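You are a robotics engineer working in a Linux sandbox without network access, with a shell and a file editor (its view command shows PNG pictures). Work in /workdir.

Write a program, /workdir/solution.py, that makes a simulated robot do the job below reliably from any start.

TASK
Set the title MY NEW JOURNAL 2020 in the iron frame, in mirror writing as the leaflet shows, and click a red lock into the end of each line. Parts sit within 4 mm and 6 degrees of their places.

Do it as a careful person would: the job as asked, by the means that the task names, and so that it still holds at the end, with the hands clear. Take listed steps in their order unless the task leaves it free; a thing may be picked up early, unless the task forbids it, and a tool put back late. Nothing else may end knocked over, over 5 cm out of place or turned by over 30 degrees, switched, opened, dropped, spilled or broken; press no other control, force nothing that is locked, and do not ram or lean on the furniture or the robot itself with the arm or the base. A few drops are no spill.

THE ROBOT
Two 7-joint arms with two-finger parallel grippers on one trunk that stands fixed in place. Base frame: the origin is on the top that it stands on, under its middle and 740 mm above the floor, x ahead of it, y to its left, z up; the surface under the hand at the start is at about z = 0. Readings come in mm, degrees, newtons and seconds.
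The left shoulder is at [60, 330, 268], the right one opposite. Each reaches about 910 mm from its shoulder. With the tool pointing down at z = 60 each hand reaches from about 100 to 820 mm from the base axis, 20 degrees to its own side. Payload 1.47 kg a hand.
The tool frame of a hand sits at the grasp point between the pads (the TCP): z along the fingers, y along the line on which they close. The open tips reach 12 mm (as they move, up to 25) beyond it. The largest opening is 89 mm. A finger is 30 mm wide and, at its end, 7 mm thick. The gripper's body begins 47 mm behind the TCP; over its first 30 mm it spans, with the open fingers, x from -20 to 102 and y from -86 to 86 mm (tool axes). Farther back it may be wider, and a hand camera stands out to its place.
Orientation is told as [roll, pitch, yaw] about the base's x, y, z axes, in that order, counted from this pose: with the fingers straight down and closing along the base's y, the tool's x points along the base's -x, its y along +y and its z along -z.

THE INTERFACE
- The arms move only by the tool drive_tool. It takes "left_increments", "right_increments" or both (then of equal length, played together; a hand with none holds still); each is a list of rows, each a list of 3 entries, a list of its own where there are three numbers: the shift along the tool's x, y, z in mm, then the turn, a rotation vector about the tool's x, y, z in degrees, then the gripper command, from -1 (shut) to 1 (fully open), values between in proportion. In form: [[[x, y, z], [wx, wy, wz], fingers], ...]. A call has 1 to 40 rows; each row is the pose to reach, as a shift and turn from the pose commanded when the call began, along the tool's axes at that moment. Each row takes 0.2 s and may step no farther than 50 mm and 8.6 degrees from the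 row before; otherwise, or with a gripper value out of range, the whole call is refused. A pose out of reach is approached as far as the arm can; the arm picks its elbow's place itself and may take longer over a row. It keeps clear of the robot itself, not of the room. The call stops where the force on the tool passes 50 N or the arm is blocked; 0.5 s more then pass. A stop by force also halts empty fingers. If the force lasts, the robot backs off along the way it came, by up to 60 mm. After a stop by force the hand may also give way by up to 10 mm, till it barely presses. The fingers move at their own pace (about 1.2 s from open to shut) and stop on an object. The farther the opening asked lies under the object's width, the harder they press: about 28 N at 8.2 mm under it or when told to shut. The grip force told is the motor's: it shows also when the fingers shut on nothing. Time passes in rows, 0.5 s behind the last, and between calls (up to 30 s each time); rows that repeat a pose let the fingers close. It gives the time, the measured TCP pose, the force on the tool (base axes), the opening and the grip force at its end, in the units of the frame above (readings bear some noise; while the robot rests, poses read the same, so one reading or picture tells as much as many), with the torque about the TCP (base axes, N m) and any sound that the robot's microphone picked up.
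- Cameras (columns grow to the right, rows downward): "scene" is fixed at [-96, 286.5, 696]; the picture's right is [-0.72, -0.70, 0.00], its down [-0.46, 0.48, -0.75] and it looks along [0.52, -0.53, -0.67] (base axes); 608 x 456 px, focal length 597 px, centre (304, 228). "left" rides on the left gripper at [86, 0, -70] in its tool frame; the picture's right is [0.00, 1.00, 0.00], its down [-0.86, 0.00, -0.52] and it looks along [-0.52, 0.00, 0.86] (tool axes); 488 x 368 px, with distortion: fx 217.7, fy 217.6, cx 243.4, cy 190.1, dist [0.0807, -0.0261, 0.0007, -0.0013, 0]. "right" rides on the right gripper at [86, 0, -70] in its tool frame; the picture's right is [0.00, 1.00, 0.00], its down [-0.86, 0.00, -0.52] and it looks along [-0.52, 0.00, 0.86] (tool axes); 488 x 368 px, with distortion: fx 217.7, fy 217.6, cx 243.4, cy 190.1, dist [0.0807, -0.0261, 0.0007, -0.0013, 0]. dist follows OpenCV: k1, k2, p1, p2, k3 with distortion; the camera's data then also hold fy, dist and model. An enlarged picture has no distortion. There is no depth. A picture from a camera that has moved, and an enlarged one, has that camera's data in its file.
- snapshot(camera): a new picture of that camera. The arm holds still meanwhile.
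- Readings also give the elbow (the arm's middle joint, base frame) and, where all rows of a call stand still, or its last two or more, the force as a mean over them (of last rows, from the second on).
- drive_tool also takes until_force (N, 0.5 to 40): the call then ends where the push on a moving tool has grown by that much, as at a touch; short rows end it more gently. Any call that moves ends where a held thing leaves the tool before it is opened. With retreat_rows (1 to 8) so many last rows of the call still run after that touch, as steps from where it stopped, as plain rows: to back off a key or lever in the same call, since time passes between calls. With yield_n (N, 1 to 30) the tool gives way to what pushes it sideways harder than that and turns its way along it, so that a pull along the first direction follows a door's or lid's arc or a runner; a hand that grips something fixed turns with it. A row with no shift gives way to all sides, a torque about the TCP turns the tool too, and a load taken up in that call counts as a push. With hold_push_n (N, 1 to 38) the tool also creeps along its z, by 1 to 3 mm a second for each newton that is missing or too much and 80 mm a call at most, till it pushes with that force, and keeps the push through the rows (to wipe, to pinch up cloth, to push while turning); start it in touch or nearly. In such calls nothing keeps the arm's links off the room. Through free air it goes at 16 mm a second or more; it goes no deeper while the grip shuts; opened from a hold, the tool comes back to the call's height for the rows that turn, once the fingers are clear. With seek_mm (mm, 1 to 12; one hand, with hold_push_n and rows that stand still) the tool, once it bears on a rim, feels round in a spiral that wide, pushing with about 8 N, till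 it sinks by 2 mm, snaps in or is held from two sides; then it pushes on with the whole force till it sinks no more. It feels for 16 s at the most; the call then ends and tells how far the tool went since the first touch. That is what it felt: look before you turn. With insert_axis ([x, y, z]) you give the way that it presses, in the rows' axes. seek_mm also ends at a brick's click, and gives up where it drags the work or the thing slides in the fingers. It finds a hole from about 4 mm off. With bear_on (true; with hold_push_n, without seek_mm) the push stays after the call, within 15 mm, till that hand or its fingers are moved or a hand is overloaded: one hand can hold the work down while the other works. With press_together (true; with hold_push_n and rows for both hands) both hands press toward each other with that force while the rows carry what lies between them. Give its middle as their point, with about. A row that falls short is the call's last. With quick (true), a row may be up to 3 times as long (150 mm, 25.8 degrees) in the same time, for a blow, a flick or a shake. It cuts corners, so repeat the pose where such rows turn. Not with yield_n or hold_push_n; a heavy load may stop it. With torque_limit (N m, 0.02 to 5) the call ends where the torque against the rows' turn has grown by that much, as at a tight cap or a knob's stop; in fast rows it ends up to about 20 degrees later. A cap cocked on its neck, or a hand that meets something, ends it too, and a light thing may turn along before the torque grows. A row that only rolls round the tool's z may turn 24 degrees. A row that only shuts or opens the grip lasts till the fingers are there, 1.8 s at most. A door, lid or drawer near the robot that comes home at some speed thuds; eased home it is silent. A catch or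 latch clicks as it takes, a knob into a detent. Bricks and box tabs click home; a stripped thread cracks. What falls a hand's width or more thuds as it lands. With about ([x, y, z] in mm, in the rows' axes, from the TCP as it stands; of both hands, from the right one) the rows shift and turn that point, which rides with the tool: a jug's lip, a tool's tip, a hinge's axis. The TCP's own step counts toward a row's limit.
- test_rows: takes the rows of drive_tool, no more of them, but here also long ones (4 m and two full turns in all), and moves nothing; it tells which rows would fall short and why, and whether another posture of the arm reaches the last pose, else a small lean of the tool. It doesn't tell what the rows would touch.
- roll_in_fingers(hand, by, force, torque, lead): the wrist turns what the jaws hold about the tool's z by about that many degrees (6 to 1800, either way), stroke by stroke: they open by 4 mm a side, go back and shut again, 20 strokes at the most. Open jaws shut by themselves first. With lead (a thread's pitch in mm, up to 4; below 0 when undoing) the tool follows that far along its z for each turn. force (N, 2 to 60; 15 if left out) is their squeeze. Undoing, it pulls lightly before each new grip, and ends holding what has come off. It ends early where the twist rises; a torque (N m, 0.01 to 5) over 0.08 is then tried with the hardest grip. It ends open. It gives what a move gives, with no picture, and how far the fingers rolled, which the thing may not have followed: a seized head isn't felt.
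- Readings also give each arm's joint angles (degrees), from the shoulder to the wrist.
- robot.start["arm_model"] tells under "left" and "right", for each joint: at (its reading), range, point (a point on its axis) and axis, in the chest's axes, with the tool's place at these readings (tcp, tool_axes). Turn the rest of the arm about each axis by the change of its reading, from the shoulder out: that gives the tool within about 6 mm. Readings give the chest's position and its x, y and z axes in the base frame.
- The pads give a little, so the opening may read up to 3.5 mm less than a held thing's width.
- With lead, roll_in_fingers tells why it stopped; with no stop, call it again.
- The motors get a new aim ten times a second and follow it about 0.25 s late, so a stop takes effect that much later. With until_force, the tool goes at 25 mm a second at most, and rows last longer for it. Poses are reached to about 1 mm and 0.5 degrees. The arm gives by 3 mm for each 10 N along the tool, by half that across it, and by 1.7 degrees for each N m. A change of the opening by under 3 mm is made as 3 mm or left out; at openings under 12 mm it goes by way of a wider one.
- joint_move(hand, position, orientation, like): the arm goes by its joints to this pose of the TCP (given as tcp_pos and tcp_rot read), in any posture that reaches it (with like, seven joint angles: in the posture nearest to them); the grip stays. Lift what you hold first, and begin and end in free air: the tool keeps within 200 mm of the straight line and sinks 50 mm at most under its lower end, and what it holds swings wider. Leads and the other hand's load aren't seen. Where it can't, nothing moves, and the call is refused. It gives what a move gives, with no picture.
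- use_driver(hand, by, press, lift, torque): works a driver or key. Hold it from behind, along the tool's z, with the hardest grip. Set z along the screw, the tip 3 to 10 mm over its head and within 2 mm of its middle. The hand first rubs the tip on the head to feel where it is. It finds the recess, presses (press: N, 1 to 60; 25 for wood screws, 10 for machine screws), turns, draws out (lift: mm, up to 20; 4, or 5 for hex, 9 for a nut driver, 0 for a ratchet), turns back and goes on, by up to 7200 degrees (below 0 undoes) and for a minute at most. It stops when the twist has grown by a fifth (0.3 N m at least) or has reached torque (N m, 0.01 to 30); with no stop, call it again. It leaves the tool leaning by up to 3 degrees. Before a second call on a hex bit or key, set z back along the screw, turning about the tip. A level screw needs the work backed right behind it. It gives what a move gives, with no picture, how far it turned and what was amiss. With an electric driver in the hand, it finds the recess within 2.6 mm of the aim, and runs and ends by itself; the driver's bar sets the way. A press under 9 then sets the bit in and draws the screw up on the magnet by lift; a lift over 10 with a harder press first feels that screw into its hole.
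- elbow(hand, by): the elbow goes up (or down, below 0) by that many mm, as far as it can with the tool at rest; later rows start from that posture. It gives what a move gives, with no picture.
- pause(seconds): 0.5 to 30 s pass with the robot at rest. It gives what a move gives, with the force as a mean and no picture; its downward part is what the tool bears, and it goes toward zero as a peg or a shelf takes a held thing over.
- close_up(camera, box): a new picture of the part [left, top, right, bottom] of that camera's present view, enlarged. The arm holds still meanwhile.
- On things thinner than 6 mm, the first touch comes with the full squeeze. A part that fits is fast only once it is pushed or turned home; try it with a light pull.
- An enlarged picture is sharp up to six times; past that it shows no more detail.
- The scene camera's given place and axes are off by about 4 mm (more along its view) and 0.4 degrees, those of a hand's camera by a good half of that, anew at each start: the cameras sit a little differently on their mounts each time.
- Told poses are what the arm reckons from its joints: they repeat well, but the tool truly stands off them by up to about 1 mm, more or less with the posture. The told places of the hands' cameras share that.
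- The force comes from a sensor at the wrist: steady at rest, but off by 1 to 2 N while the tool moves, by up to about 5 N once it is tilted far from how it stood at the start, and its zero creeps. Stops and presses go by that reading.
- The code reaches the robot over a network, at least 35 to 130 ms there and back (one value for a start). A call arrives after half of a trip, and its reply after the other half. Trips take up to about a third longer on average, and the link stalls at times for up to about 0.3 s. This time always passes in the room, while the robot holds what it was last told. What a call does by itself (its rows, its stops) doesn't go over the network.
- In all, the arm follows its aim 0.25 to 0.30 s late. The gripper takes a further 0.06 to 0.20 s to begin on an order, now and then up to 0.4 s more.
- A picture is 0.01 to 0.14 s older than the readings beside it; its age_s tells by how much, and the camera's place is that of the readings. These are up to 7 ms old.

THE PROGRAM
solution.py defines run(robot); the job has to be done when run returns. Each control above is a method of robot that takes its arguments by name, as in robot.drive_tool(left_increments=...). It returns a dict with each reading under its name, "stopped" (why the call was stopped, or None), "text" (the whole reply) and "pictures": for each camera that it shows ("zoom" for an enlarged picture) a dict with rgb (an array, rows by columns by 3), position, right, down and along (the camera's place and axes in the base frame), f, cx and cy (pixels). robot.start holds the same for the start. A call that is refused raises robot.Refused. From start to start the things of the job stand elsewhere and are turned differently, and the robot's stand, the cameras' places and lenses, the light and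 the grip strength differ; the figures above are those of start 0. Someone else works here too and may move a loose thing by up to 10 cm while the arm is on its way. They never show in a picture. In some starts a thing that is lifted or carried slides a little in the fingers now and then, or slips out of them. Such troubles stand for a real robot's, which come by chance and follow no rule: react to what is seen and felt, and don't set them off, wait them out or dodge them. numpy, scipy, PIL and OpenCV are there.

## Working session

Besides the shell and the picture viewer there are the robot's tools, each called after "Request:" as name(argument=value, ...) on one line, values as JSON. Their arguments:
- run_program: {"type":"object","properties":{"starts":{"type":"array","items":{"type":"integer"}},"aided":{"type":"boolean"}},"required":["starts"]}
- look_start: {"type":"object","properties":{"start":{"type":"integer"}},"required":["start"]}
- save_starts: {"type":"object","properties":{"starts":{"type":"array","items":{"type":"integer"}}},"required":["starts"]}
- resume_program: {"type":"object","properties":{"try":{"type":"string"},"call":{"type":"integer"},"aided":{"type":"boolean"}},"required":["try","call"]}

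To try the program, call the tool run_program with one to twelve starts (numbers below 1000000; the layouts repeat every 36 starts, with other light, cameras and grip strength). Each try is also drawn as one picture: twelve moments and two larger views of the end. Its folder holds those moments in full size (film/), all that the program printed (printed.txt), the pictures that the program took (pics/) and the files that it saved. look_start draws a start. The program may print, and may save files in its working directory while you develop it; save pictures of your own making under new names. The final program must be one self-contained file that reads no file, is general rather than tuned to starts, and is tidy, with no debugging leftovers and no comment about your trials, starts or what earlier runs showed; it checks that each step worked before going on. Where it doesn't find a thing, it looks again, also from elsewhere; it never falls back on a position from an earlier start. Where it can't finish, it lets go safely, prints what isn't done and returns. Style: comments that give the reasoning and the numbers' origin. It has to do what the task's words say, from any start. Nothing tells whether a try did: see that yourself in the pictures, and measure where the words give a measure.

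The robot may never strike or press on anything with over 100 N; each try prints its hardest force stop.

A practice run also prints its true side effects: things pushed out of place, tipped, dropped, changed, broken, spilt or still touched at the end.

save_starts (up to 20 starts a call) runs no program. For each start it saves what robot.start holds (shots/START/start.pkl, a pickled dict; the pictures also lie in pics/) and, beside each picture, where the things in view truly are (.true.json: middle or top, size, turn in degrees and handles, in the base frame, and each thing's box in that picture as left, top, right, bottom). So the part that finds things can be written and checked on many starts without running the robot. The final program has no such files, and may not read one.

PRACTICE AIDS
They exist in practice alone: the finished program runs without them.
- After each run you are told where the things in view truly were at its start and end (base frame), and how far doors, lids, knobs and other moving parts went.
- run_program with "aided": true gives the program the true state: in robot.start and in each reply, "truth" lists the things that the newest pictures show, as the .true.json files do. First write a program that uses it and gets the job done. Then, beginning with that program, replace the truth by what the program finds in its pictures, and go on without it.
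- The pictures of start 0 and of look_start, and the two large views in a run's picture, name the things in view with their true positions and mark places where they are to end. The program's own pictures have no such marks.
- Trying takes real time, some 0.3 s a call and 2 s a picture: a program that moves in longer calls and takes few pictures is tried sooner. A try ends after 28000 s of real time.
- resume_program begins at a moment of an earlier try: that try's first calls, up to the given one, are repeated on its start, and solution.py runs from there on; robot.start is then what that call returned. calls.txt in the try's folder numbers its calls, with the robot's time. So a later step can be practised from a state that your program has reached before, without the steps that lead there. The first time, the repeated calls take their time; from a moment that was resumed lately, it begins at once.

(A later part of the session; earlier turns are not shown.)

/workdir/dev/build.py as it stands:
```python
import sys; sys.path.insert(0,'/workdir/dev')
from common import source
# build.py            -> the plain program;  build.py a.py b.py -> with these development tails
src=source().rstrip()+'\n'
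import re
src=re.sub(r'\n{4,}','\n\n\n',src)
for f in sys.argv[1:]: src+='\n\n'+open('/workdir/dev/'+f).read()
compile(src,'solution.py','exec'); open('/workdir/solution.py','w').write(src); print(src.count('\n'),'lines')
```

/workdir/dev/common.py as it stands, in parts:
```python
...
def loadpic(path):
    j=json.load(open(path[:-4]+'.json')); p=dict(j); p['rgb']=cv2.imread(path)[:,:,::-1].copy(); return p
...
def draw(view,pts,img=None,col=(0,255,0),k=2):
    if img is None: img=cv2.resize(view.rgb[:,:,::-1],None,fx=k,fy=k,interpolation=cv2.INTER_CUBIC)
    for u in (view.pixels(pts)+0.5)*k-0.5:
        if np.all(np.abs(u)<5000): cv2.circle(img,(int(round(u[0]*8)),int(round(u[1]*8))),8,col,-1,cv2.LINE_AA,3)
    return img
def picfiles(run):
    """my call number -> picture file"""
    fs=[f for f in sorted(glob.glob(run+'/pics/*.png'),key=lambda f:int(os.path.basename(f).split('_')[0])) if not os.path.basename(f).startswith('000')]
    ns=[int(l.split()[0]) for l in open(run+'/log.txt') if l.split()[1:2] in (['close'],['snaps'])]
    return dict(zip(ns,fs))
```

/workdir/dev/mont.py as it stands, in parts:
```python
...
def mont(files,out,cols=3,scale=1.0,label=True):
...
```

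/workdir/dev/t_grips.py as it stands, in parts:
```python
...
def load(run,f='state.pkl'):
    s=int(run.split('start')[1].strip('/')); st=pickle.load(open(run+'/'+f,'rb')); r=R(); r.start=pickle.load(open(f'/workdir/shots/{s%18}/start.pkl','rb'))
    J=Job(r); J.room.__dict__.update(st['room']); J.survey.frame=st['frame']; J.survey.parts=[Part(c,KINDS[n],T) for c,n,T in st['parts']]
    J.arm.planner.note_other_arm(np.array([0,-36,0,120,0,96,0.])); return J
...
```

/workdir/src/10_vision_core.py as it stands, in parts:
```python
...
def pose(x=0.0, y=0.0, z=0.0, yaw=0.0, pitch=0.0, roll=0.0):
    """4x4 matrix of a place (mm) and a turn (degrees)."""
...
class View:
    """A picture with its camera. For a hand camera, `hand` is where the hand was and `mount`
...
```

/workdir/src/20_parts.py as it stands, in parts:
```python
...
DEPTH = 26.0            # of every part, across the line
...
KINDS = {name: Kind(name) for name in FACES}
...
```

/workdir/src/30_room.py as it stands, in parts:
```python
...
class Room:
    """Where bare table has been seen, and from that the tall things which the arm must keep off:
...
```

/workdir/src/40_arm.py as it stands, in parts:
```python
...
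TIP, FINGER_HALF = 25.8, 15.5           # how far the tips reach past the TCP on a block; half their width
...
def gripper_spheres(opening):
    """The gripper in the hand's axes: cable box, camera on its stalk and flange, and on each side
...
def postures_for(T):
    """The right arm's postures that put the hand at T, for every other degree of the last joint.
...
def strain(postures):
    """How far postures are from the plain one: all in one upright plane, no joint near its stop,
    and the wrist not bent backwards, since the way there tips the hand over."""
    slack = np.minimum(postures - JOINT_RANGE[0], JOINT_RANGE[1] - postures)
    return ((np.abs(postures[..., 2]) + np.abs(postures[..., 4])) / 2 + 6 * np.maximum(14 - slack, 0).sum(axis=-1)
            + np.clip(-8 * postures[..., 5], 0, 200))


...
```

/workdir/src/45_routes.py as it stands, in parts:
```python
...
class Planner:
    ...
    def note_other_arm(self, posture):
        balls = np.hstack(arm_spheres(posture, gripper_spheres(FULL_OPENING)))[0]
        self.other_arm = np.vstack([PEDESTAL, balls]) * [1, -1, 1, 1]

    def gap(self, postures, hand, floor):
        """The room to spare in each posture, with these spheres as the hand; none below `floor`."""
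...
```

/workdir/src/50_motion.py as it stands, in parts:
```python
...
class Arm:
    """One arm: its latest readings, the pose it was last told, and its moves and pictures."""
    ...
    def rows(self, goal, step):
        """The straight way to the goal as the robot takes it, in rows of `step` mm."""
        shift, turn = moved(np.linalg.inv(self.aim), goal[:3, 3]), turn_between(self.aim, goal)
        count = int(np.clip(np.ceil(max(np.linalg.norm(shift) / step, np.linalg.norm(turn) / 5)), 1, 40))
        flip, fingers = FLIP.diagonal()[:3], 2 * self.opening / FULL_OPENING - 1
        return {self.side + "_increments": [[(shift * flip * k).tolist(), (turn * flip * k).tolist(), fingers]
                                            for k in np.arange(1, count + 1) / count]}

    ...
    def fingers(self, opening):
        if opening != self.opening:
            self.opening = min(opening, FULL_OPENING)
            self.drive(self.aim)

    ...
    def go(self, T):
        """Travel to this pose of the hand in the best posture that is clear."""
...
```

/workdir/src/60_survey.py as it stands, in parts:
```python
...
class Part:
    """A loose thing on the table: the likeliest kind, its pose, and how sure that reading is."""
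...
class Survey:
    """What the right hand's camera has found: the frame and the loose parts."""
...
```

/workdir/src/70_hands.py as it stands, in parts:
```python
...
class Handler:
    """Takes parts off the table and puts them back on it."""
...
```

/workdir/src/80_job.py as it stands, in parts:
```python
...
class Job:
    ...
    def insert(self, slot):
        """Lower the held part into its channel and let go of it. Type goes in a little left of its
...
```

View /workdir/v/a.png

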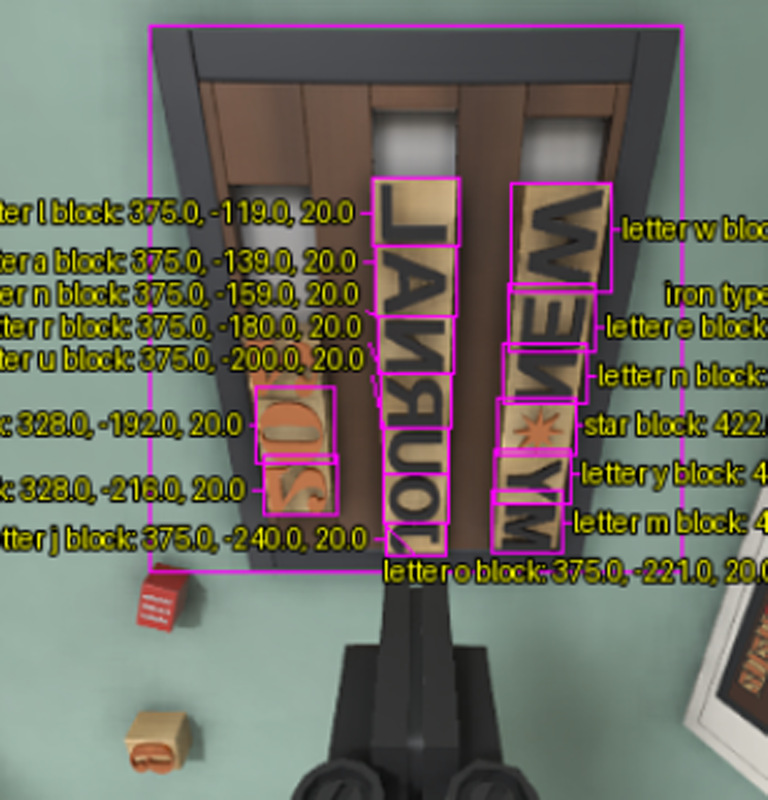

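```bash
cd /workdir; cat > dev/t_near.py <<'E'
import sys; sys.path.insert(0,'/workdir/dev')
from t_grips import *
np.set_printoptions(precision=0)
J=load('runs/017_start3','end.pkl'); H=J.handler; S=J.survey; P=J.arm.planner
p=[p for p in S.parts if p.kind.name=='0'][0]; kind=p.kind
for lean in (24,34,45,55,65):
  for slide in (0,6,11):
    best=[]
    for yaw in (0,90,180,270):
      for sg in (1,-1):
        tips=5+FINGER_HALF*np.sin(np.radians(lean)); size=kind.width if yaw%180 else DEPTH
        T=p.T@pose(yaw=yaw)@pose(sg*slide,0,tips,pitch=sg*lean)@pose(z=TIP)
        q=postures_for(T)
        if not len(q): continue
        g=P.gap(q,gripper_spheres(round(size+8)),0); k=g.argmax(); best.append((round(g[k]),yaw,sg,q[k].round().tolist(),round(strain(q[k]))))
    print(lean,slide,sorted(best,reverse=True)[:2])
E
python3 dev/t_near.py; grep -h "test_" runs/01[4-7]*/log.txt | grep -v "All\|all " | cut -c1-260 | head; grep -h "test_" runs/017_start3/log.txt | head -2;  grep -h REFUSED runs/01[4-7]*/log.txt | cut -c1-330 | head -20
```

```text
24 0 [(-12, 90, -1, [-36.0, -59.0, 91.0, 163.0, -127.0, -59.0, 95.0], 309), (-18, 180, 1, [27.0, 9.0, -12.0, 160.0, -162.0, -35.0, 4.0], 296)]
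24 6 [(-7, 90, -1, [138.0, 33.0, -77.0, 157.0, -148.0, -43.0, 124.0], 313), (-15, 180, 1, [129.0, -31.0, -99.0, 160.0, 155.0, -38.0, 63.0], 327)]
24 11 [(-3, 90, -1, [40.0, 15.0, 37.0, 154.0, 162.0, -40.0, -169.0], 355), (-12, 180, 1, [89.0, 41.0, -84.0, 165.0, -127.0, -56.0, -45.0], 305)]
34 0 [(-10, 90, -1, [-54.0, -37.0, 120.0, 149.0, -154.0, -49.0, 133.0], 337), (-13, 270, 1, [39.0, 27.0, 41.0, 149.0, 155.0, -48.0, 21.0], 298)]
34 6 [(-4, 90, -1, [13.0, 52.0, 72.0, 152.0, 131.0, -65.0, -127.0], 302), (-8, 270, 1, [122.0, 35.0, -55.0, 148.0, -157.0, -48.0, -41.0], 306)]
34 11 [(0, 90, -1, [69.0, -15.0, 4.0, 171.0, -6.0, 57.0, -6.0], 32), (-4, 270, 1, [17.0, 47.0, 68.0, 151.0, 135.0, -61.0, 48.0], 302)]
45 0 [(-6, 270, 1, [7.0, -7.0, 70.0, 164.0, -1.0, 63.0, 170.0], 91), (-6, 90, -1, [15.0, -5.0, 61.0, 164.0, -3.0, 63.0, -8.0], 32)]
45 6 [(-1, 270, 1, [153.0, -108.0, -96.0, 153.0, -64.0, 133.0, -118.0], 115), (-1, 90, -1, [-72.0, 2.0, 146.0, 163.0, -9.0, 64.0, -2.0], 77)]
45 11 [(4, 270, 1, [-21.0, 37.0, 86.0, 159.0, -39.0, 79.0, -153.0], 62), (4, 90, -1, [67.0, -1.0, 7.0, 162.0, -7.0, 64.0, -3.0], 7)]
45 test_ every row is in reach
66 test_ every row is in reach
88 test_ every row is in reach
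109 test_ every row is in reach
121 test_ every row is in reach
128 test_ every row is in reach
140 test_ every row is in reach
147 test_ every row is in reach
159 test_ every row is in reach
166 test_ every row is in reach
52 test_ every row is in reach
74 test_ every row is in reach
49 joint_move REFUSED it found no way there; nothing moved {'position': [512.9, -377.3, 130.4], 'like': [61.8, -11.9, -68.0, 156.5, 16.2, -5.6, 43.4], 'orientation': [-33.8, 7.4, 108.6]}
113 joint_move REFUSED it found no way there; nothing moved {'position': [431.4, -559.1, 83.8], 'like': [12.6, 2.9, -42.1, 146.0, 139.3, 13.7, -21.7], 'orientation': [-36.9, -23.0, 44.1]}
114 joint_move REFUSED it found no way there; nothing moved {'position': [480.0, -441.1, 120.6], 'like': [5.0, -6.6, -17.8, 152.3, 49.3, 10.9, 52.2], 'orientation': [-25.1, -14.2, 70.9]}
116 joint_move REFUSED it found no way there; nothing moved {'position': [420.8, -379.0, 80.5], 'like': [-7.7, -4.6, -0.0, 149.8, -0.0, 34.8, 82.0], 'orientation': [-0.0, -0.0, 90.2]}
117 joint_move REFUSED it found no way there; nothing moved {'position': [461.9, -413.7, 93.6], 'like': [0.3, -4.8, -12.3, 153.2, 31.6, 16.5, 65.2], 'orientation': [-16.6, -10.8, 75.0]}
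118 joint_move REFUSED it found no way there; nothing moved {'position': [353.7, -391.2, 93.6], 'like': [-11.8, -19.6, 0.0, 161.4, -0.0, 38.2, 71.4], 'orientation': [-0.0, 0.0, 96.8]}
119 joint_move REFUSED it found no way there; nothing moved {'position': [420.8, -379.0, 80.5], 'like': [25.8, -5.5, -34.1, 149.7, -5.4, 35.0, 86.0], 'orientation': [-0.0, 0.0, 90.2]}
120 joint_move REFUSED it found no way there; nothing moved {'position': [461.1, -403.5, 93.6], 'like': [22.3, -5.8, -34.7, 152.8, 30.1, 18.5, 66.5], 'orientation': [-15.1, -13.5, 75.1]}
121 joint_move REFUSED it found no way there; nothing moved {'position': [462.2, -479.6, 103.7], 'like': [5.6, -3.6, -22.5, 150.5, 83.3, 10.3, 30.4], 'orientation': [-26.2, -21.7, 57.2]}
122 joint_move REFUSED it found no way there; nothing moved {'position': [462.2, -479.6, 140.7], 'like': [16.9, -14.3, -36.3, 155.9, 46.3, 7.0, 62.4], 'orientation': [-26.2, -21.7, 57.2]}
123 joint_move REFUSED it found no way there; nothing moved {'position': [461.1, -403.5, 130.6], 'like': [16.6, -12.9, -31.1, 152.2, 15.6, 24.3, 78.5], 'orientation': [-15.1, -13.5, 75.1]}
124 joint_move REFUSED it found no way there; nothing moved {'position': [420.8, -379.0, 80.5], 'like': [-41.3, -5.5, 34.1, 149.7, 5.4, 35.0, 78.0], 'orientation': [-0.0, 0.0, 90.2]}
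125 joint_move REFUSED it found no way there; nothing moved {'position': [461.2, -423.1, 93.6], 'like': [-31.5, -4.8, 19.8, 153.4, 33.1, 15.3, 64.1], 'orientation': [-17.6, -8.1, 74.9]}
126 joint_move REFUSED it found no way there; nothing moved {'position': [352.2, -397.8, 93.6], 'like': [-13.1, -19.6, 0.0, 161.4, 0.0, 38.2, 68.4], 'orientation': [0.0, 0.0, 98.5]}
242 joint_move REFUSED it found no way there; nothing moved {'position': [179.7, 9.4, 77.9], 'like': [92.7, -11.0, -18.8, 162.7, 65.8, 8.7, -56.9], 'orientation': [-15.4, 22.1, -116.5]}
481 joint_move REFUSED it found no way there; nothing moved {'position': [199.5, -440.9, 80.5], 'like': [49.9, -45.5, -64.5, 163.5, 127.4, -54.2, 84.4], 'orientation': [-0.0, 0.0, -52.9]}
483 joint_move REFUSED it found no way there; nothing moved {'position': [199.5, -440.9, 80.5], 'like': [49.9, -45.5, -64.5, 163.5, 127.4, -54.2, 84.4], 'orientation': [-0.0, 0.0, -52.9]}
485 joint_move REFUSED it found no way there; nothing moved {'position': [199.5, -440.9, 80.5], 'like': [49.9, -45.5, -64.5, 163.5, 127.4, -54.2, 84.4], 'orientation': [-0.0, 0.0, -52.9]}
487 joint_move REFUSED it found no way there; nothing moved {'position': [199.5, -440.9, 80.5], 'like': [49.9, -45.5, -64.5, 163.5, 127.4, -54.2, 84.4], 'orientation': [-0.0, 0.0, -52.9]}
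489 joint_move REFUSED it found no way there; nothing moved {'position': [199.5, -440.9, 80.5], 'like': [49.9, -45.5, -64.5, 163.5, 127.4, -54.2, 84.4], 'orientation': [-0.0, 0.0, -52.9]}Traceback (most recent call last):
  File "/workdir/dev/t_near.py", line 15, in <module>
    g=P.gap(q,gripper_spheres(round(size+8)),0); k=g.argmax(); best.append((round(g[k]),yaw,sg,q[k].round().tolist(),round(strain(q[k]))))
                                                                            ~~~~~^^^^^^
OverflowError: cannot convert float infinity to integer
```

```bash
cd /workdir; tail -5 runs/017_start3/calls.txt; cat dev/t_state.py; cat dev/survey_main.py; python3 - <<'E'
import sys; sys.path.insert(0,'/workdir/dev')
from t_grips import *
run='/workdir/runs/017_start3'; P=picfiles(run); st=pickle.load(open(run+'/end.pkl','rb')); ims=[]
a=np.linspace(0,2*np.pi,300)
for n in (38,35,10):
    v=View(loadpic(P[n]),st['mount']); im=None
    for r,z,c in ((68,0,(0,255,0)),(68,10,(0,0,255)),(55,10,(255,0,0)),(48,60,(0,255,255)),(48,150,(255,0,255))):
        im=draw(v,np.c_[60+r*np.cos(a),-330+r*np.sin(a),np.full(300,z)],im,c)
    ims.append(im)
mont(ims,'/workdir/v/a.png',2,1)
E
```

```text
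481 716.6 s drive_tool
482 717.5 s drive_tool
483 730.0 s joint_move
484 731.1 s pause
485 731.2 s close_up
import sys; sys.path.insert(0,'/workdir/dev')
from common import *
exec(source('60'))
np.set_printoptions(suppress=True,precision=1,linewidth=170)
for run in sys.argv[1:]:
    s=int(run.split('start')[1].strip('/')); st=pickle.load(open(run+'/state.pkl','rb')); tr={}
    for f in glob.glob(f'/workdir/shots/{s%36}/pics/*.true.json'):
        for o in json.load(open(f))['things']: tr[tuple(o['centre'])]=o
    out=[]
    for c,n,T in st['parts']:
        m=[o for o in tr.values() if np.linalg.norm(np.subtract(o['centre'][:2],T[:2,3]))<12]
        if m: o=m[0]; out.append('%s:%s %s %.0f'%(n,o['name'].split()[-2],T[:2,3]-o['centre'][:2],wrap(yaw_of(T)-o['yaw'],KINDS[n].period)))
        else: out.append('%s? %.2f %s'%(n,c,T[:2,3].round()))
    print(run,'wall',st['room']['wall'],st['room']['back'],' | '.join(out))
def run(robot):
    room=Room()
    for name,doubt in (("scene",6),("left",2),("right",2)): room.add(View(robot.start["pictures"][name]),doubt)
    left,right=Arm(robot,"left",room),Arm(robot,"right",room)
    left.planner.note_other_arm(right.joints)
    left.go(pose(340,330,400,180))
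    right.reading=left.reading; right.planner.note_other_arm(left.joints)
    S=Survey(right,room)
    views=[View(p) for p in robot.start["pictures"].values()]
    S.frame=max((search_frame(v,table_tint(v)) for v in views),key=lambda r:r[0])[1]
    S.calibrate(); print('mount',np.round(right.mount,2),'frame',S.frame[:2,3].round(1),round(yaw_of(S.frame),2),'n',LOG.n)
    S.search(S.frame[:2,3],420,lambda:not S.lacking(ALL_PARTS),8)
    print('lacking',S.lacking(ALL_PARTS),' '.join('%s%.2f'%(p.kind.name,p.certainty) for p in S.parts))
    pickle.dump(dict(room=room.__dict__,frame=S.frame,mount=right.mount,left=left.joints,parts=[(p.certainty,p.kind.name,p.T) for p in S.parts]),open('state.pkl','wb'))
```

View /workdir/v/a.png

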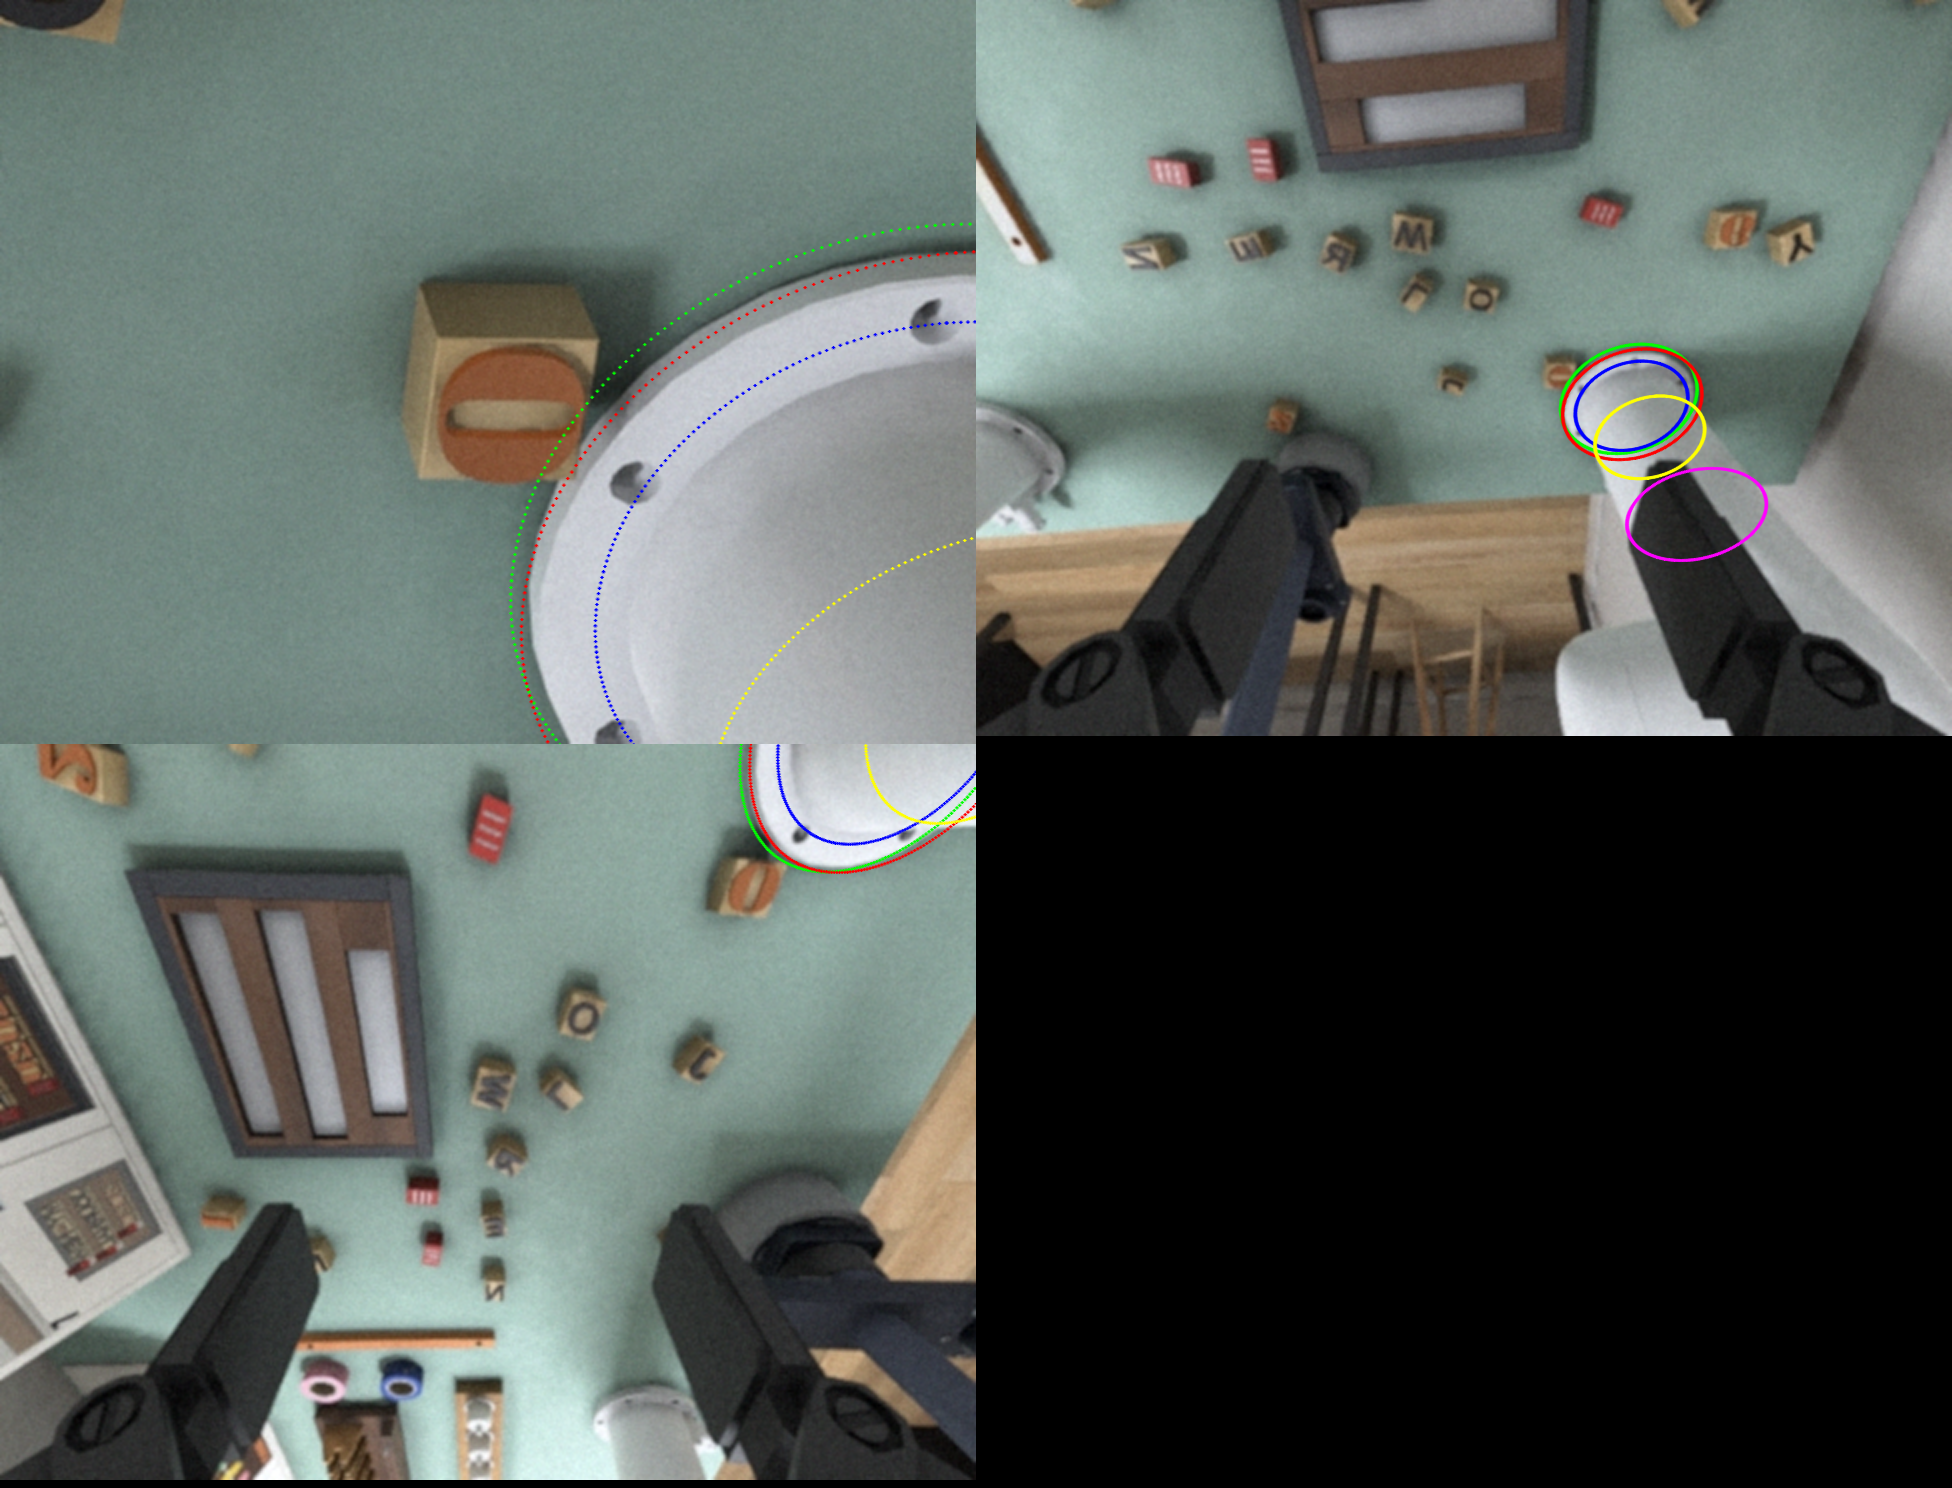

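```bash
cd /workdir; cat > dev/x_near.py <<'E'
import pickle
def resume(robot,path):
    st=pickle.load(open(path,'rb'))
    J=Job.__new__(Job); J.robot=robot; J.room=Room(); J.room.__dict__.update(st['room'])
    s0=pickle.load(open('/workdir/shots/0/start.pkl','rb'))
    start=dict(robot.start); start['pictures']={**s0['pictures'],**start.get('pictures',{})}; robot.start=start
    J.arm=Arm(robot,'right',J.room); J.arm.mount=st['mount']; J.survey=Survey(J.arm,J.room); J.handler=Handler(J.arm,J.survey)
    J.arm.opening=J.arm.width
    S=J.survey; S.frame=st['frame']; S.parts=[Part(c,KINDS[n],T) for c,n,T in st['parts']]; S.placed=[(KINDS[n],T) for n,T in st.get('placed',[])]; S.table_colour=st['tint']
    J.arm.planner.note_other_arm(np.array(robot.start['left_joint angles']))
    return J
def run(robot):
    global JOB
    J=JOB=resume(robot,'/workdir/runs/017_start3/end.pkl'); A=J.arm; S=J.survey; P=A.planner
    p=[p for p in S.parts if p.kind.name=='0'][0]; kind=p.kind
    A.fingers(35)
    def G(yaw,sg,lean,slide):
        tips=5+FINGER_HALF*np.sin(np.radians(lean)); return p.T@pose(yaw=yaw)@pose(sg*slide,0,tips,pitch=sg*lean)@pose(z=TIP)
    A.go(pose(15,40,50)@G(90,-1,40,0))
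    print(A.joints)
    for lean in (12,24,34,45,52):
        for slide in (-6,0,6,12):
            T=G(90,-1,lean,slide); q=postures_for(T)
            g=P.gap(q,gripper_spheres(35),0).max() if len(q) else None
            print(lean,slide,g and round(g,1),robot.test_rows(**A.rows(T,15))['text'][:230])
E
python3 dev/build.py x_near.py log_tail.py
```

```text
1714 lines
```

Request:
resume_program(try="017_start3", call=484)

```text
start 3: the program ran to its end; ended at 738 s after 22 calls; force stops 0; side effects: none; picture: runs/018_start3/film.png
truly, at the start (base frame, mm): iron type frame middle [375.0, -170.0, 9.0], turned -90.0 degrees; letter m block middle [377.0, -333.0, 12.0], turned -134.0 degrees; letter y block middle [215.0, -438.0, 12.0], turned 116.0 degrees; star block middle [433.0, -465.0, 12.0], turned 49.0 degrees; letter n block middle [411.0, 38.0, 12.0], turned 13.0 degrees; letter e block middle [250.0, -4.0, 12.0], turned -171.0 degrees; letter w block middle [251.0, -136.0, 12.0], turned 76.0 degrees; letter j block middle [108.0, -154.0, 12.0], turned 154.0 degrees; letter o block middle [193.0, -188.0, 12.0], turned -15.0 degrees; letter u block middle [395.0, -417.0, 12.0], turned 137.0 degrees; letter r block middle [240.0, -73.0, 12.0], turned -124.0 degrees; letter n block middle [248.0, 79.0, 12.0], turned 178.0 degrees; letter a block middle [375.0, -478.0, 12.0], turned -122.0 degrees; letter l block middle [201.0, -131.0, 12.0], turned 49.0 degrees; figure two block middle [454.0, -309.0, 12.0], turned 68.0 degrees; figure nought block middle [452.0, -372.0, 12.0], turned 166.0 degrees
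truly, at the end (base frame, mm): iron type frame middle [375.0, -170.0, 9.0], turned -90.0 degrees; letter m block middle [422.0, -234.0, 20.0], turned -90.0 degrees; letter y block middle [422.0, -212.0, 20.0], turned -90.0 degrees; star block middle [422.0, -191.0, 20.0], turned -90.0 degrees; letter n block middle [422.0, -171.0, 20.0], turned -90.0 degrees; letter e block middle [422.0, -152.0, 20.0], turned -90.0 degrees; letter w block middle [422.0, -126.0, 20.0], turned -90.0 degrees; letter o block middle [375.0, -221.0, 20.0], turned 90.0 degrees; letter u block middle [375.0, -200.0, 20.0], turned -90.0 degrees; letter r block middle [375.0, -180.0, 20.0], turned -90.0 degrees; letter n block middle [375.0, -159.0, 20.0], turned 90.0 degrees; letter a block middle [375.0, -139.0, 20.0], turned -90.0 degrees; letter l block middle [375.0, -119.0, 20.0], turned -90.0 degrees; figure two block middle [328.0, -216.0, 20.0], turned -90.0 degrees; figure nought block middle [328.0, -192.0, 20.0], turned 90.0 degrees; figure nought block middle [110.0, -258.0, 12.0], turned 174.0 degrees
[ 65.5 -12.8   8.2 159.2  -5.8  72.8  -7.6]
12 -6 -21.1 right hand would fall short: row 6 (row 6: joint 2, 4 at its end (1 is at the shoulder); short by 12.0 mm and 4.0 degrees; no clear posture reaches the last pose from here)
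12 0 -15.7 right hand would fall short: row 6 (row 6: joint 4 at its end (1 is at the shoulder); short by 11.0 mm and 4.0 degrees; no clear posture reaches the last pose from here; it does with the tool turned by [-9.0, 11.0, -2.0] degrees a
12 6 -10.3 right hand would fall short: row 6 (row 6: joint 4 at its end (1 is at the shoulder); short by 9.0 mm and 4.0 degrees; no clear posture reaches the last pose from here; it does with the tool turned by [2.0, 15.0, -3.0] degrees abo
12 12 -4.7 right hand would fall short: row 6 (row 6: joint 4 at its end (1 is at the shoulder); short by 8.0 mm and 4.0 degrees; another posture of the arm reaches the last pose)
24 -6 -17.8 right hand would fall short: row 5 (row 5: the arm would meet the robot's body; short by 8.0 mm and 2.0 degrees; no clear posture reaches the last pose from here)
24 0 -12.5 every row is in reach
24 6 -7.1 every row is in reach
24 12 -1.7 every row is in reach
34 -6 -14.7 right hand would fall short: row 5 (row 5: the arm would meet the robot's body; short by 9.0 mm and 1.0 degrees; another posture of the arm reaches the last pose)
34 0 -9.5 every row is in reach
34 6 -4.2 every row is in reach
34 12 1.2 every row is in reach
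45 -6 -11.3 right hand would fall short: row 5 (row 5: the arm would meet the robot's body; short by 9.0 mm and 1.0 degrees; another posture of the arm reaches the last pose)
45 0 -6.1 every row is in reach
45 6 -0.9 every row is in reach
45 12 4.4 every row is in reach
52 -6 -inf right hand would fall short: row 5 (row 5: the arm would meet the robot's body; short by 9.0 mm and 2.0 degrees; another posture of the arm reaches the last pose)
52 0 -inf every row is in reach
52 6 -inf every row is in reach
52 12 -inf every row is in reach
calls 22 real 6 s cpu 3
```

```bash
cd /workdir; sed -n '/^279 /,/^302 /p' runs/017_start6/log.txt | cut -c1-170; grep -c . runs/017_start6/log.txt; grep -h "STOP touch" -A1 runs/017_start[2789]/log.txt | grep -B1 "slid" | grep -o "F\[[^]]*\]" | head -80 | tr '\n' ' '
```

```text
279 pause t386 [349.7,-96.3,80.6] [-0.1,0.2,104.5] F[-0.4,-0.1,-0.3] w26.0
280 close
   # held 0.68 [-2.  -0.1  1. ] [ 0.  1. -0.]
281 snaps
   # frame 0.89 [-0.  -0.  -0.4]
   # seen [-0.5 -1.1  1.3] -0.2
282 drive t389 [348.9,-95.9,55.2] [0.0,0.2,104.5] F[-0.6,-0.4,0.5] w26.0 by[-0.7,0.5,25.7] q[34,1,5,149,0,30,115]
283 drive t390 [348.8,-96.0,55.2] [0.0,0.2,104.4] F[-0.4,0.0,0.0] w26.0 by[-0.0,0.0,8.0] q[34,1,5,149,0,30,115] STOP touch
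   # down 0 0 19.9
284 drive t391 [348.8,-96.0,55.2] [0.0,0.2,104.4] F[-0.2,-0.1,0.2] w26.0 by[0.0,-0.7,0.4] q[34,1,5,149,0,30,115]
285 drive t392 [348.8,-96.0,55.1] [0.0,0.2,104.4] F[-0.1,-0.2,0.2] w26.0 by[-0.0,0.0,8.0] q[34,1,5,149,0,30,115] STOP touch
   # down 0 -0.7 19.8
286 drive t393 [348.4,-95.8,55.1] [0.0,0.2,104.4] F[-0.2,-0.1,-0.3] w26.0 by[-0.0,1.4,0.3] q[34,1,5,149,0,30,115]
287 drive t396 [348.0,-95.9,46.7] [-0.1,0.2,104.4] F[-0.1,-0.1,-0.2] w26.0 by[-0.0,0.0,8.0] q[34,2,5,149,-1,28,115]
   # down 0 0.7 11.5
288 drive t398 [347.5,-94.0,46.8] [-0.1,0.2,104.5] F[0.3,-0.7,-0.2] w26.0 by[-11.0,-0.0,-0.0] q[34,2,5,149,-1,28,116] STOP touch
289 drive t399 [347.5,-94.0,46.8] [-0.1,0.2,104.4] F[0.3,-0.6,-0.5] w26.0 by[-8.8,-0.0,-0.0] q[34,2,5,149,-1,28,116] STOP touch
   # slid -3.8
   # TROUBLE J it stuck on its way along the channel
290 drive t400 [347.0,-94.3,80.2] [0.0,0.2,104.5] F[-0.1,-0.3,-0.6] w26.0 by[0.1,-0.1,-33.7] q[34,-3,6,148,0,35,115]
291 joint t401 [349.0,-96.2,80.2] [0.0,0.2,104.4] F[-0.3,-0.1,-0.6] w26.0 q[39,-3,0,148,0,35,114] dq[-5,0,5,0,0,0,0]
292 pause t402 [348.9,-96.1,80.2] [0.0,0.2,104.5] F[-0.2,-0.1,-0.4] w26.0
293 close
   # held 0.7 [-2.1 -0.1  1. ] [0. 1. 0.]
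294 snaps
   # frame 0.88 [ 0.  -0.1 -0.5]
   # seen [-0.2 -0.5  0.9] -0.1
295 drive t405 [348.5,-96.2,54.7] [0.0,0.2,104.4] F[-0.2,-0.2,0.1] w26.0 by[-0.8,0.7,25.7] q[34,1,5,149,0,30,115]
296 drive t406 [348.5,-96.2,54.8] [0.0,0.2,104.4] F[-0.3,-0.4,0.1] w26.0 by[-0.0,0.0,8.0] q[34,1,5,149,-1,30,115] STOP touch
   # down 0 0 19.5
297 drive t407 [348.5,-96.2,54.8] [0.0,0.2,104.4] F[-0.3,-0.4,0.1] w26.0 by[0.0,-0.7,-0.0] q[34,1,5,149,0,30,115]
298 drive t408 [348.6,-96.1,54.9] [-0.1,0.2,104.5] F[-0.4,-0.1,0.3] w26.0 by[-0.0,0.0,8.0] q[34,1,5,149,0,30,115] STOP touch
   # down 0 -0.7 19.6
299 drive t409 [347.9,-95.8,54.7] [-0.1,0.2,104.4] F[0.5,-0.4,-0.2] w26.0 by[-0.0,1.4,0.1] q[34,1,6,149,-1,30,115]
300 drive t412 [347.9,-95.9,46.7] [-0.1,0.2,104.4] F[0.1,-0.4,0.0] w26.0 by[-0.0,0.0,8.0] q[34,2,5,149,-1,28,115]
   # down 0 0.7 11.5
301 drive t414 [347.5,-94.2,46.9] [-0.1,0.2,104.5] F[0.5,-0.8,-0.1] w26.0 by[-11.0,-0.0,-0.0] q[34,2,6,149,-1,28,116] STOP touch
302 drive t415 [347.5,-94.2,46.9] [-0.1,0.2,104.4] F[0.2,-0.9,0.0] w26.0 by[-9.0,-0.0,-0.0] q[34,2,6,149,-1,28,116] STOP touch
915
F[-0.1,0.7,0.2] F[-0.3,1.0,0.1] F[-0.2,1.3,0.1] F[0.0,1.6,-0.1] F[0.0,1.6,-0.1] F[-0.6,1.9,0.0] F[-0.1,1.0,0.2] F[-0.5,1.6,0.2] F[-0.6,1.8,-0.4] F[-0.9,1.8,-0.4] F[0.1,2.0,0.0] F[-0.6,2.4,-0.4] F[-0.8,1.8,-0.2] F[-0.5,0.7,-0.2] F[-0.7,1.2,-0.1] F[-0.7,1.5,-0.2] F[-0.7,1.6,0.1] F[-0.8,2.0,0.2] F[-0.5,1.7,0.0] F[-0.9,1.7,-0.3] F[0.9,1.0,-0.3] F[0.6,1.6,-0.2] F[0.3,2.3,-0.3] F[0.3,2.0,0.0] F[1.0,1.7,0.2] F[0.4,1.7,-0.2] F[0.8,0.9,0.4] F[0.8,1.3,-0.5] F[0.9,1.8,0.1] F[1.1,1.5,0.1] F[1.1,1.4,0.2] F[0.1,1.7,0.1] F[1.1,1.7,0.3] F[0.4,0.8,0.0] F[-0.1,1.8,0.2] F[0.1,0.9,0.0] F[-0.2,2.5,-0.1] F[-0.4,1.8,-0.1] F[0.3,2.0,0.0] F[0.1,2.5,-0.4] F[0.2,0.6,0.1] F[0.3,1.1,-0.1] F[0.8,1.5,0.0] F[-0.1,1.7,0.0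] F[0.0,1.8,-0.1] F[0.1,1.8,0.1] F[0.1,0.5,0.3] F[1.1,1.2,-0.1] F[0.0,1.2,-0.2] F[-0.1,1.5,-0.2] F[-0.2,1.4,-0.2] F[0.1,2.0,-0.3] F[0.1,1.7,-0.5] F[0.5,0.1,0.2] F[0.6,0.7,-0.3] F[0.1,0.8,-0.4] F[-0.2,1.2,-0.1] F[0.3,2.5,-0.4] F[0.0,1.7,-0.6] F[0.1,2.1,-0.5] F[0.2,1.0,0.0] F[0.1,1.7,-0.6] F[-0.1,1.6,-0.4] F[-0.5,2.0,-0.2] F[-0.2,2.4,-0.7] F[0.0,2.8,-0.4] F[0.1,1.4,-0.4] F[0.1,2.2,-0.4] F[0.1,2.5,-0.7] F[0.2,2.8,-0.9] F[0.3,2.6,-0.6] F[0.2,3.0,-0.5] F[-0.1,3.2,-0.1] F[0.0,1.3,0.0] F[-0.6,2.4,-0.9] F[-0.7,2.4,-1.0] F[-0.2,2.3,-0.7] F[0.6,3.4,-0.9] F[-0.5,3.0,-0.8] F[-0.5,3.2,-0.5] 
```

```bash
cd /workdir; cat dev/t_inset.py; for r in 10 11; do echo; grep -n "left the" runs/017_start$r/log.txt | cut -c1-220; grep -B8 "left the" runs/017_start$r/log.txt | cut -c1-170; done; cat runs/017_start*/printed.txt | grep TROUBLE | cut -d' ' -f4- | sort | uniq -c
```

```text
import sys; sys.path.insert(0,'/workdir/dev')
from t_grips import *
np.set_printoptions(precision=2)
data=[]
for s in (0,1,3,5):
    run=f'/workdir/runs/016_start{s}'; P=picfiles(run); mount=pickle.load(open(run+'/state.pkl','rb'))['mount']; L=open(run+'/log.txt').read().split('\n'); fr=pickle.load(open(run+'/state.pkl','rb'))['frame']
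    for i,l in enumerate(L):
        if 'PART' in l: name=l.split()[-1]
        if '# held' in l:
            v=View(loadpic(P[int(L[i-1].split()[0])]),mount); k=KINDS[name]; side=int(abs(wrap(yaw_of(v.hand)-yaw_of(fr)))>90)
            data.append((v,k,v.hand@np.linalg.inv(direct_grips(k)[side].hand),side))
rims={n:k.rim.copy() for n,k in KINDS.items()}; loops={n:[l.copy() for l in k.loops] for n,k in KINDS.items()}
for ix,iy,sc in ((0,0,1),(0.25,0.25,1),(0,0.25,1),(0.25,0.25,0.985),(0,0.25,0.985)):
    for n,k in KINDS.items(): k.rim=rims[n]-np.sign(rims[n])*[ix,iy]; k.loops=[l*sc for l in loops[n]]
    R=[]
    for v,k,E,side in data:
        T,s=max((fit_part(v,k,E@pose(x),(3,1,3,0.4,4,0.2),WIDE_REACHES) for x in (0,-2,2)),key=lambda f:f[1]); D=np.linalg.inv(E)@T; sg=1-2*side
        R.append((k.name=='#',k.name in '20',s,D[0,3]*sg,D[1,3]*sg,D[2,3],np.degrees(D[0,2])*sg))
    R=np.array(R,float)
    print(ix,iy,sc,*['%s %s±%s'%(t,R[m,2:].mean(0),R[m,3:].std(0)) for t,m in (('let',(R[:,0]+R[:,1])==0),('fig',R[:,1]>0),('lock',R[:,0]>0))],sep='\n   ')

133:118 joint t166 [427.4,-468.7,80.5] [0.0,0.0,149.0] F[1.1,2.6,-0.3] w0.0 q[5,-5,0,150,0,35,95] dq[-25,5,-1,-6,0,1,-85] STOP stopped (right hand): the held thing left the tool; the commanded pose is now the measured on
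110 joint t155 [418.5,-502.4,80.3] [0.1,0.1,158.5] F[-0.3,-0.2,0.0] w38.8 q[-26,1,0,143,0,36,-4] dq[3,0,-3,0,0,0,0]
111 test_ every row is in reach
112 pause t157 [418.6,-502.4,80.3] [0.0,0.1,158.5] F[-0.3,-0.2,-0.3] w38.8
113 close
114 drive t158 [417.9,-502.4,68.4] [0.0,0.0,158.5] F[-0.4,-0.1,-0.1] w38.8 by[0.1,0.2,12.0] q[-23,3,-3,144,0,34,-4]
115 drive t162 [418.5,-503.0,36.8] [0.0,0.0,158.5] F[-0.2,0.1,-0.2] w38.8 by[-0.0,0.0,32.0] q[-23,8,-3,144,1,28,-5]
116 drive t163 [418.5,-502.9,36.8] [0.0,0.0,158.5] F[-0.2,0.0,-0.1] w25.8 by[-0.0,0.0,-0.0] q[-23,8,-3,144,1,28,-5]
117 drive t164 [418.2,-502.4,80.8] [0.0,0.0,158.5] F[-0.3,-0.1,-0.3] w25.8 by[-0.0,0.0,-44.0] q[-23,1,-3,143,0,36,-4]
118 joint t166 [427.4,-468.7,80.5] [0.0,0.0,149.0] F[1.1,2.6,-0.3] w0.0 q[5,-5,0,150,0,35,95] dq[-25,5,-1,-6,0,1,-85] STOP stopped (right hand): the held thing left the t

445:359 joint t536 [439.7,119.9,75.2] [0.1,-0.1,-133.6] F[0.0,0.2,-0.3] w0.0 q[56,19,0,120,0,41,9] dq[-7,14,2,-22,-1,8,-5] STOP stopped (right hand): the held thing left the tool; the commanded pose is now the measured o
351 joint t527 [439.4,121.1,74.4] [0.1,-0.2,-133.5] F[0.1,0.1,-0.4] w28.1 q[50,33,0,98,0,49,4] dq[-1,0,1,0,-1,0,1]
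352 test_ every row is in reach
353 pause t528 [439.6,121.4,74.7] [0.1,-0.1,-133.6] F[0.1,0.2,-0.4] w28.1
354 close
355 drive t529 [439.9,119.7,63.0] [0.1,-0.1,-133.6] F[0.2,0.4,-0.3] w28.1 by[-0.8,1.3,12.0] q[49,34,1,98,-1,48,4]
356 drive t533 [439.5,120.2,31.0] [0.1,-0.1,-133.6] F[0.0,0.5,-0.1] w28.1 by[-0.0,0.0,32.0] q[49,37,1,99,-1,44,4]
357 drive t534 [439.6,120.3,31.2] [0.1,-0.1,-133.6] F[0.2,0.3,0.1] w19.6 by[-0.0,0.0,-0.0] q[49,37,1,99,-1,44,4]
358 drive t535 [439.6,119.8,75.0] [0.1,-0.2,-133.6] F[0.1,0.3,-0.6] w16.8 by[-0.0,0.0,-44.0] q[48,33,2,98,-1,50,4]
359 joint t536 [439.7,119.9,75.2] [0.1,-0.1,-133.6] F[0.0,0.2,-0.3] w0.0 q[56,19,0,120,0,41,9] dq[-7,14,2,-22,-1,8,-5] STOP stopped (right hand): the held thing left the 
     12 found no way to reach it
      1 it has been moved
      3 it has slid in the fingers
      3 it is no longer where it was seen
      2 it stuck on its way along the channel
      2 the part slipped out of the fingers
```

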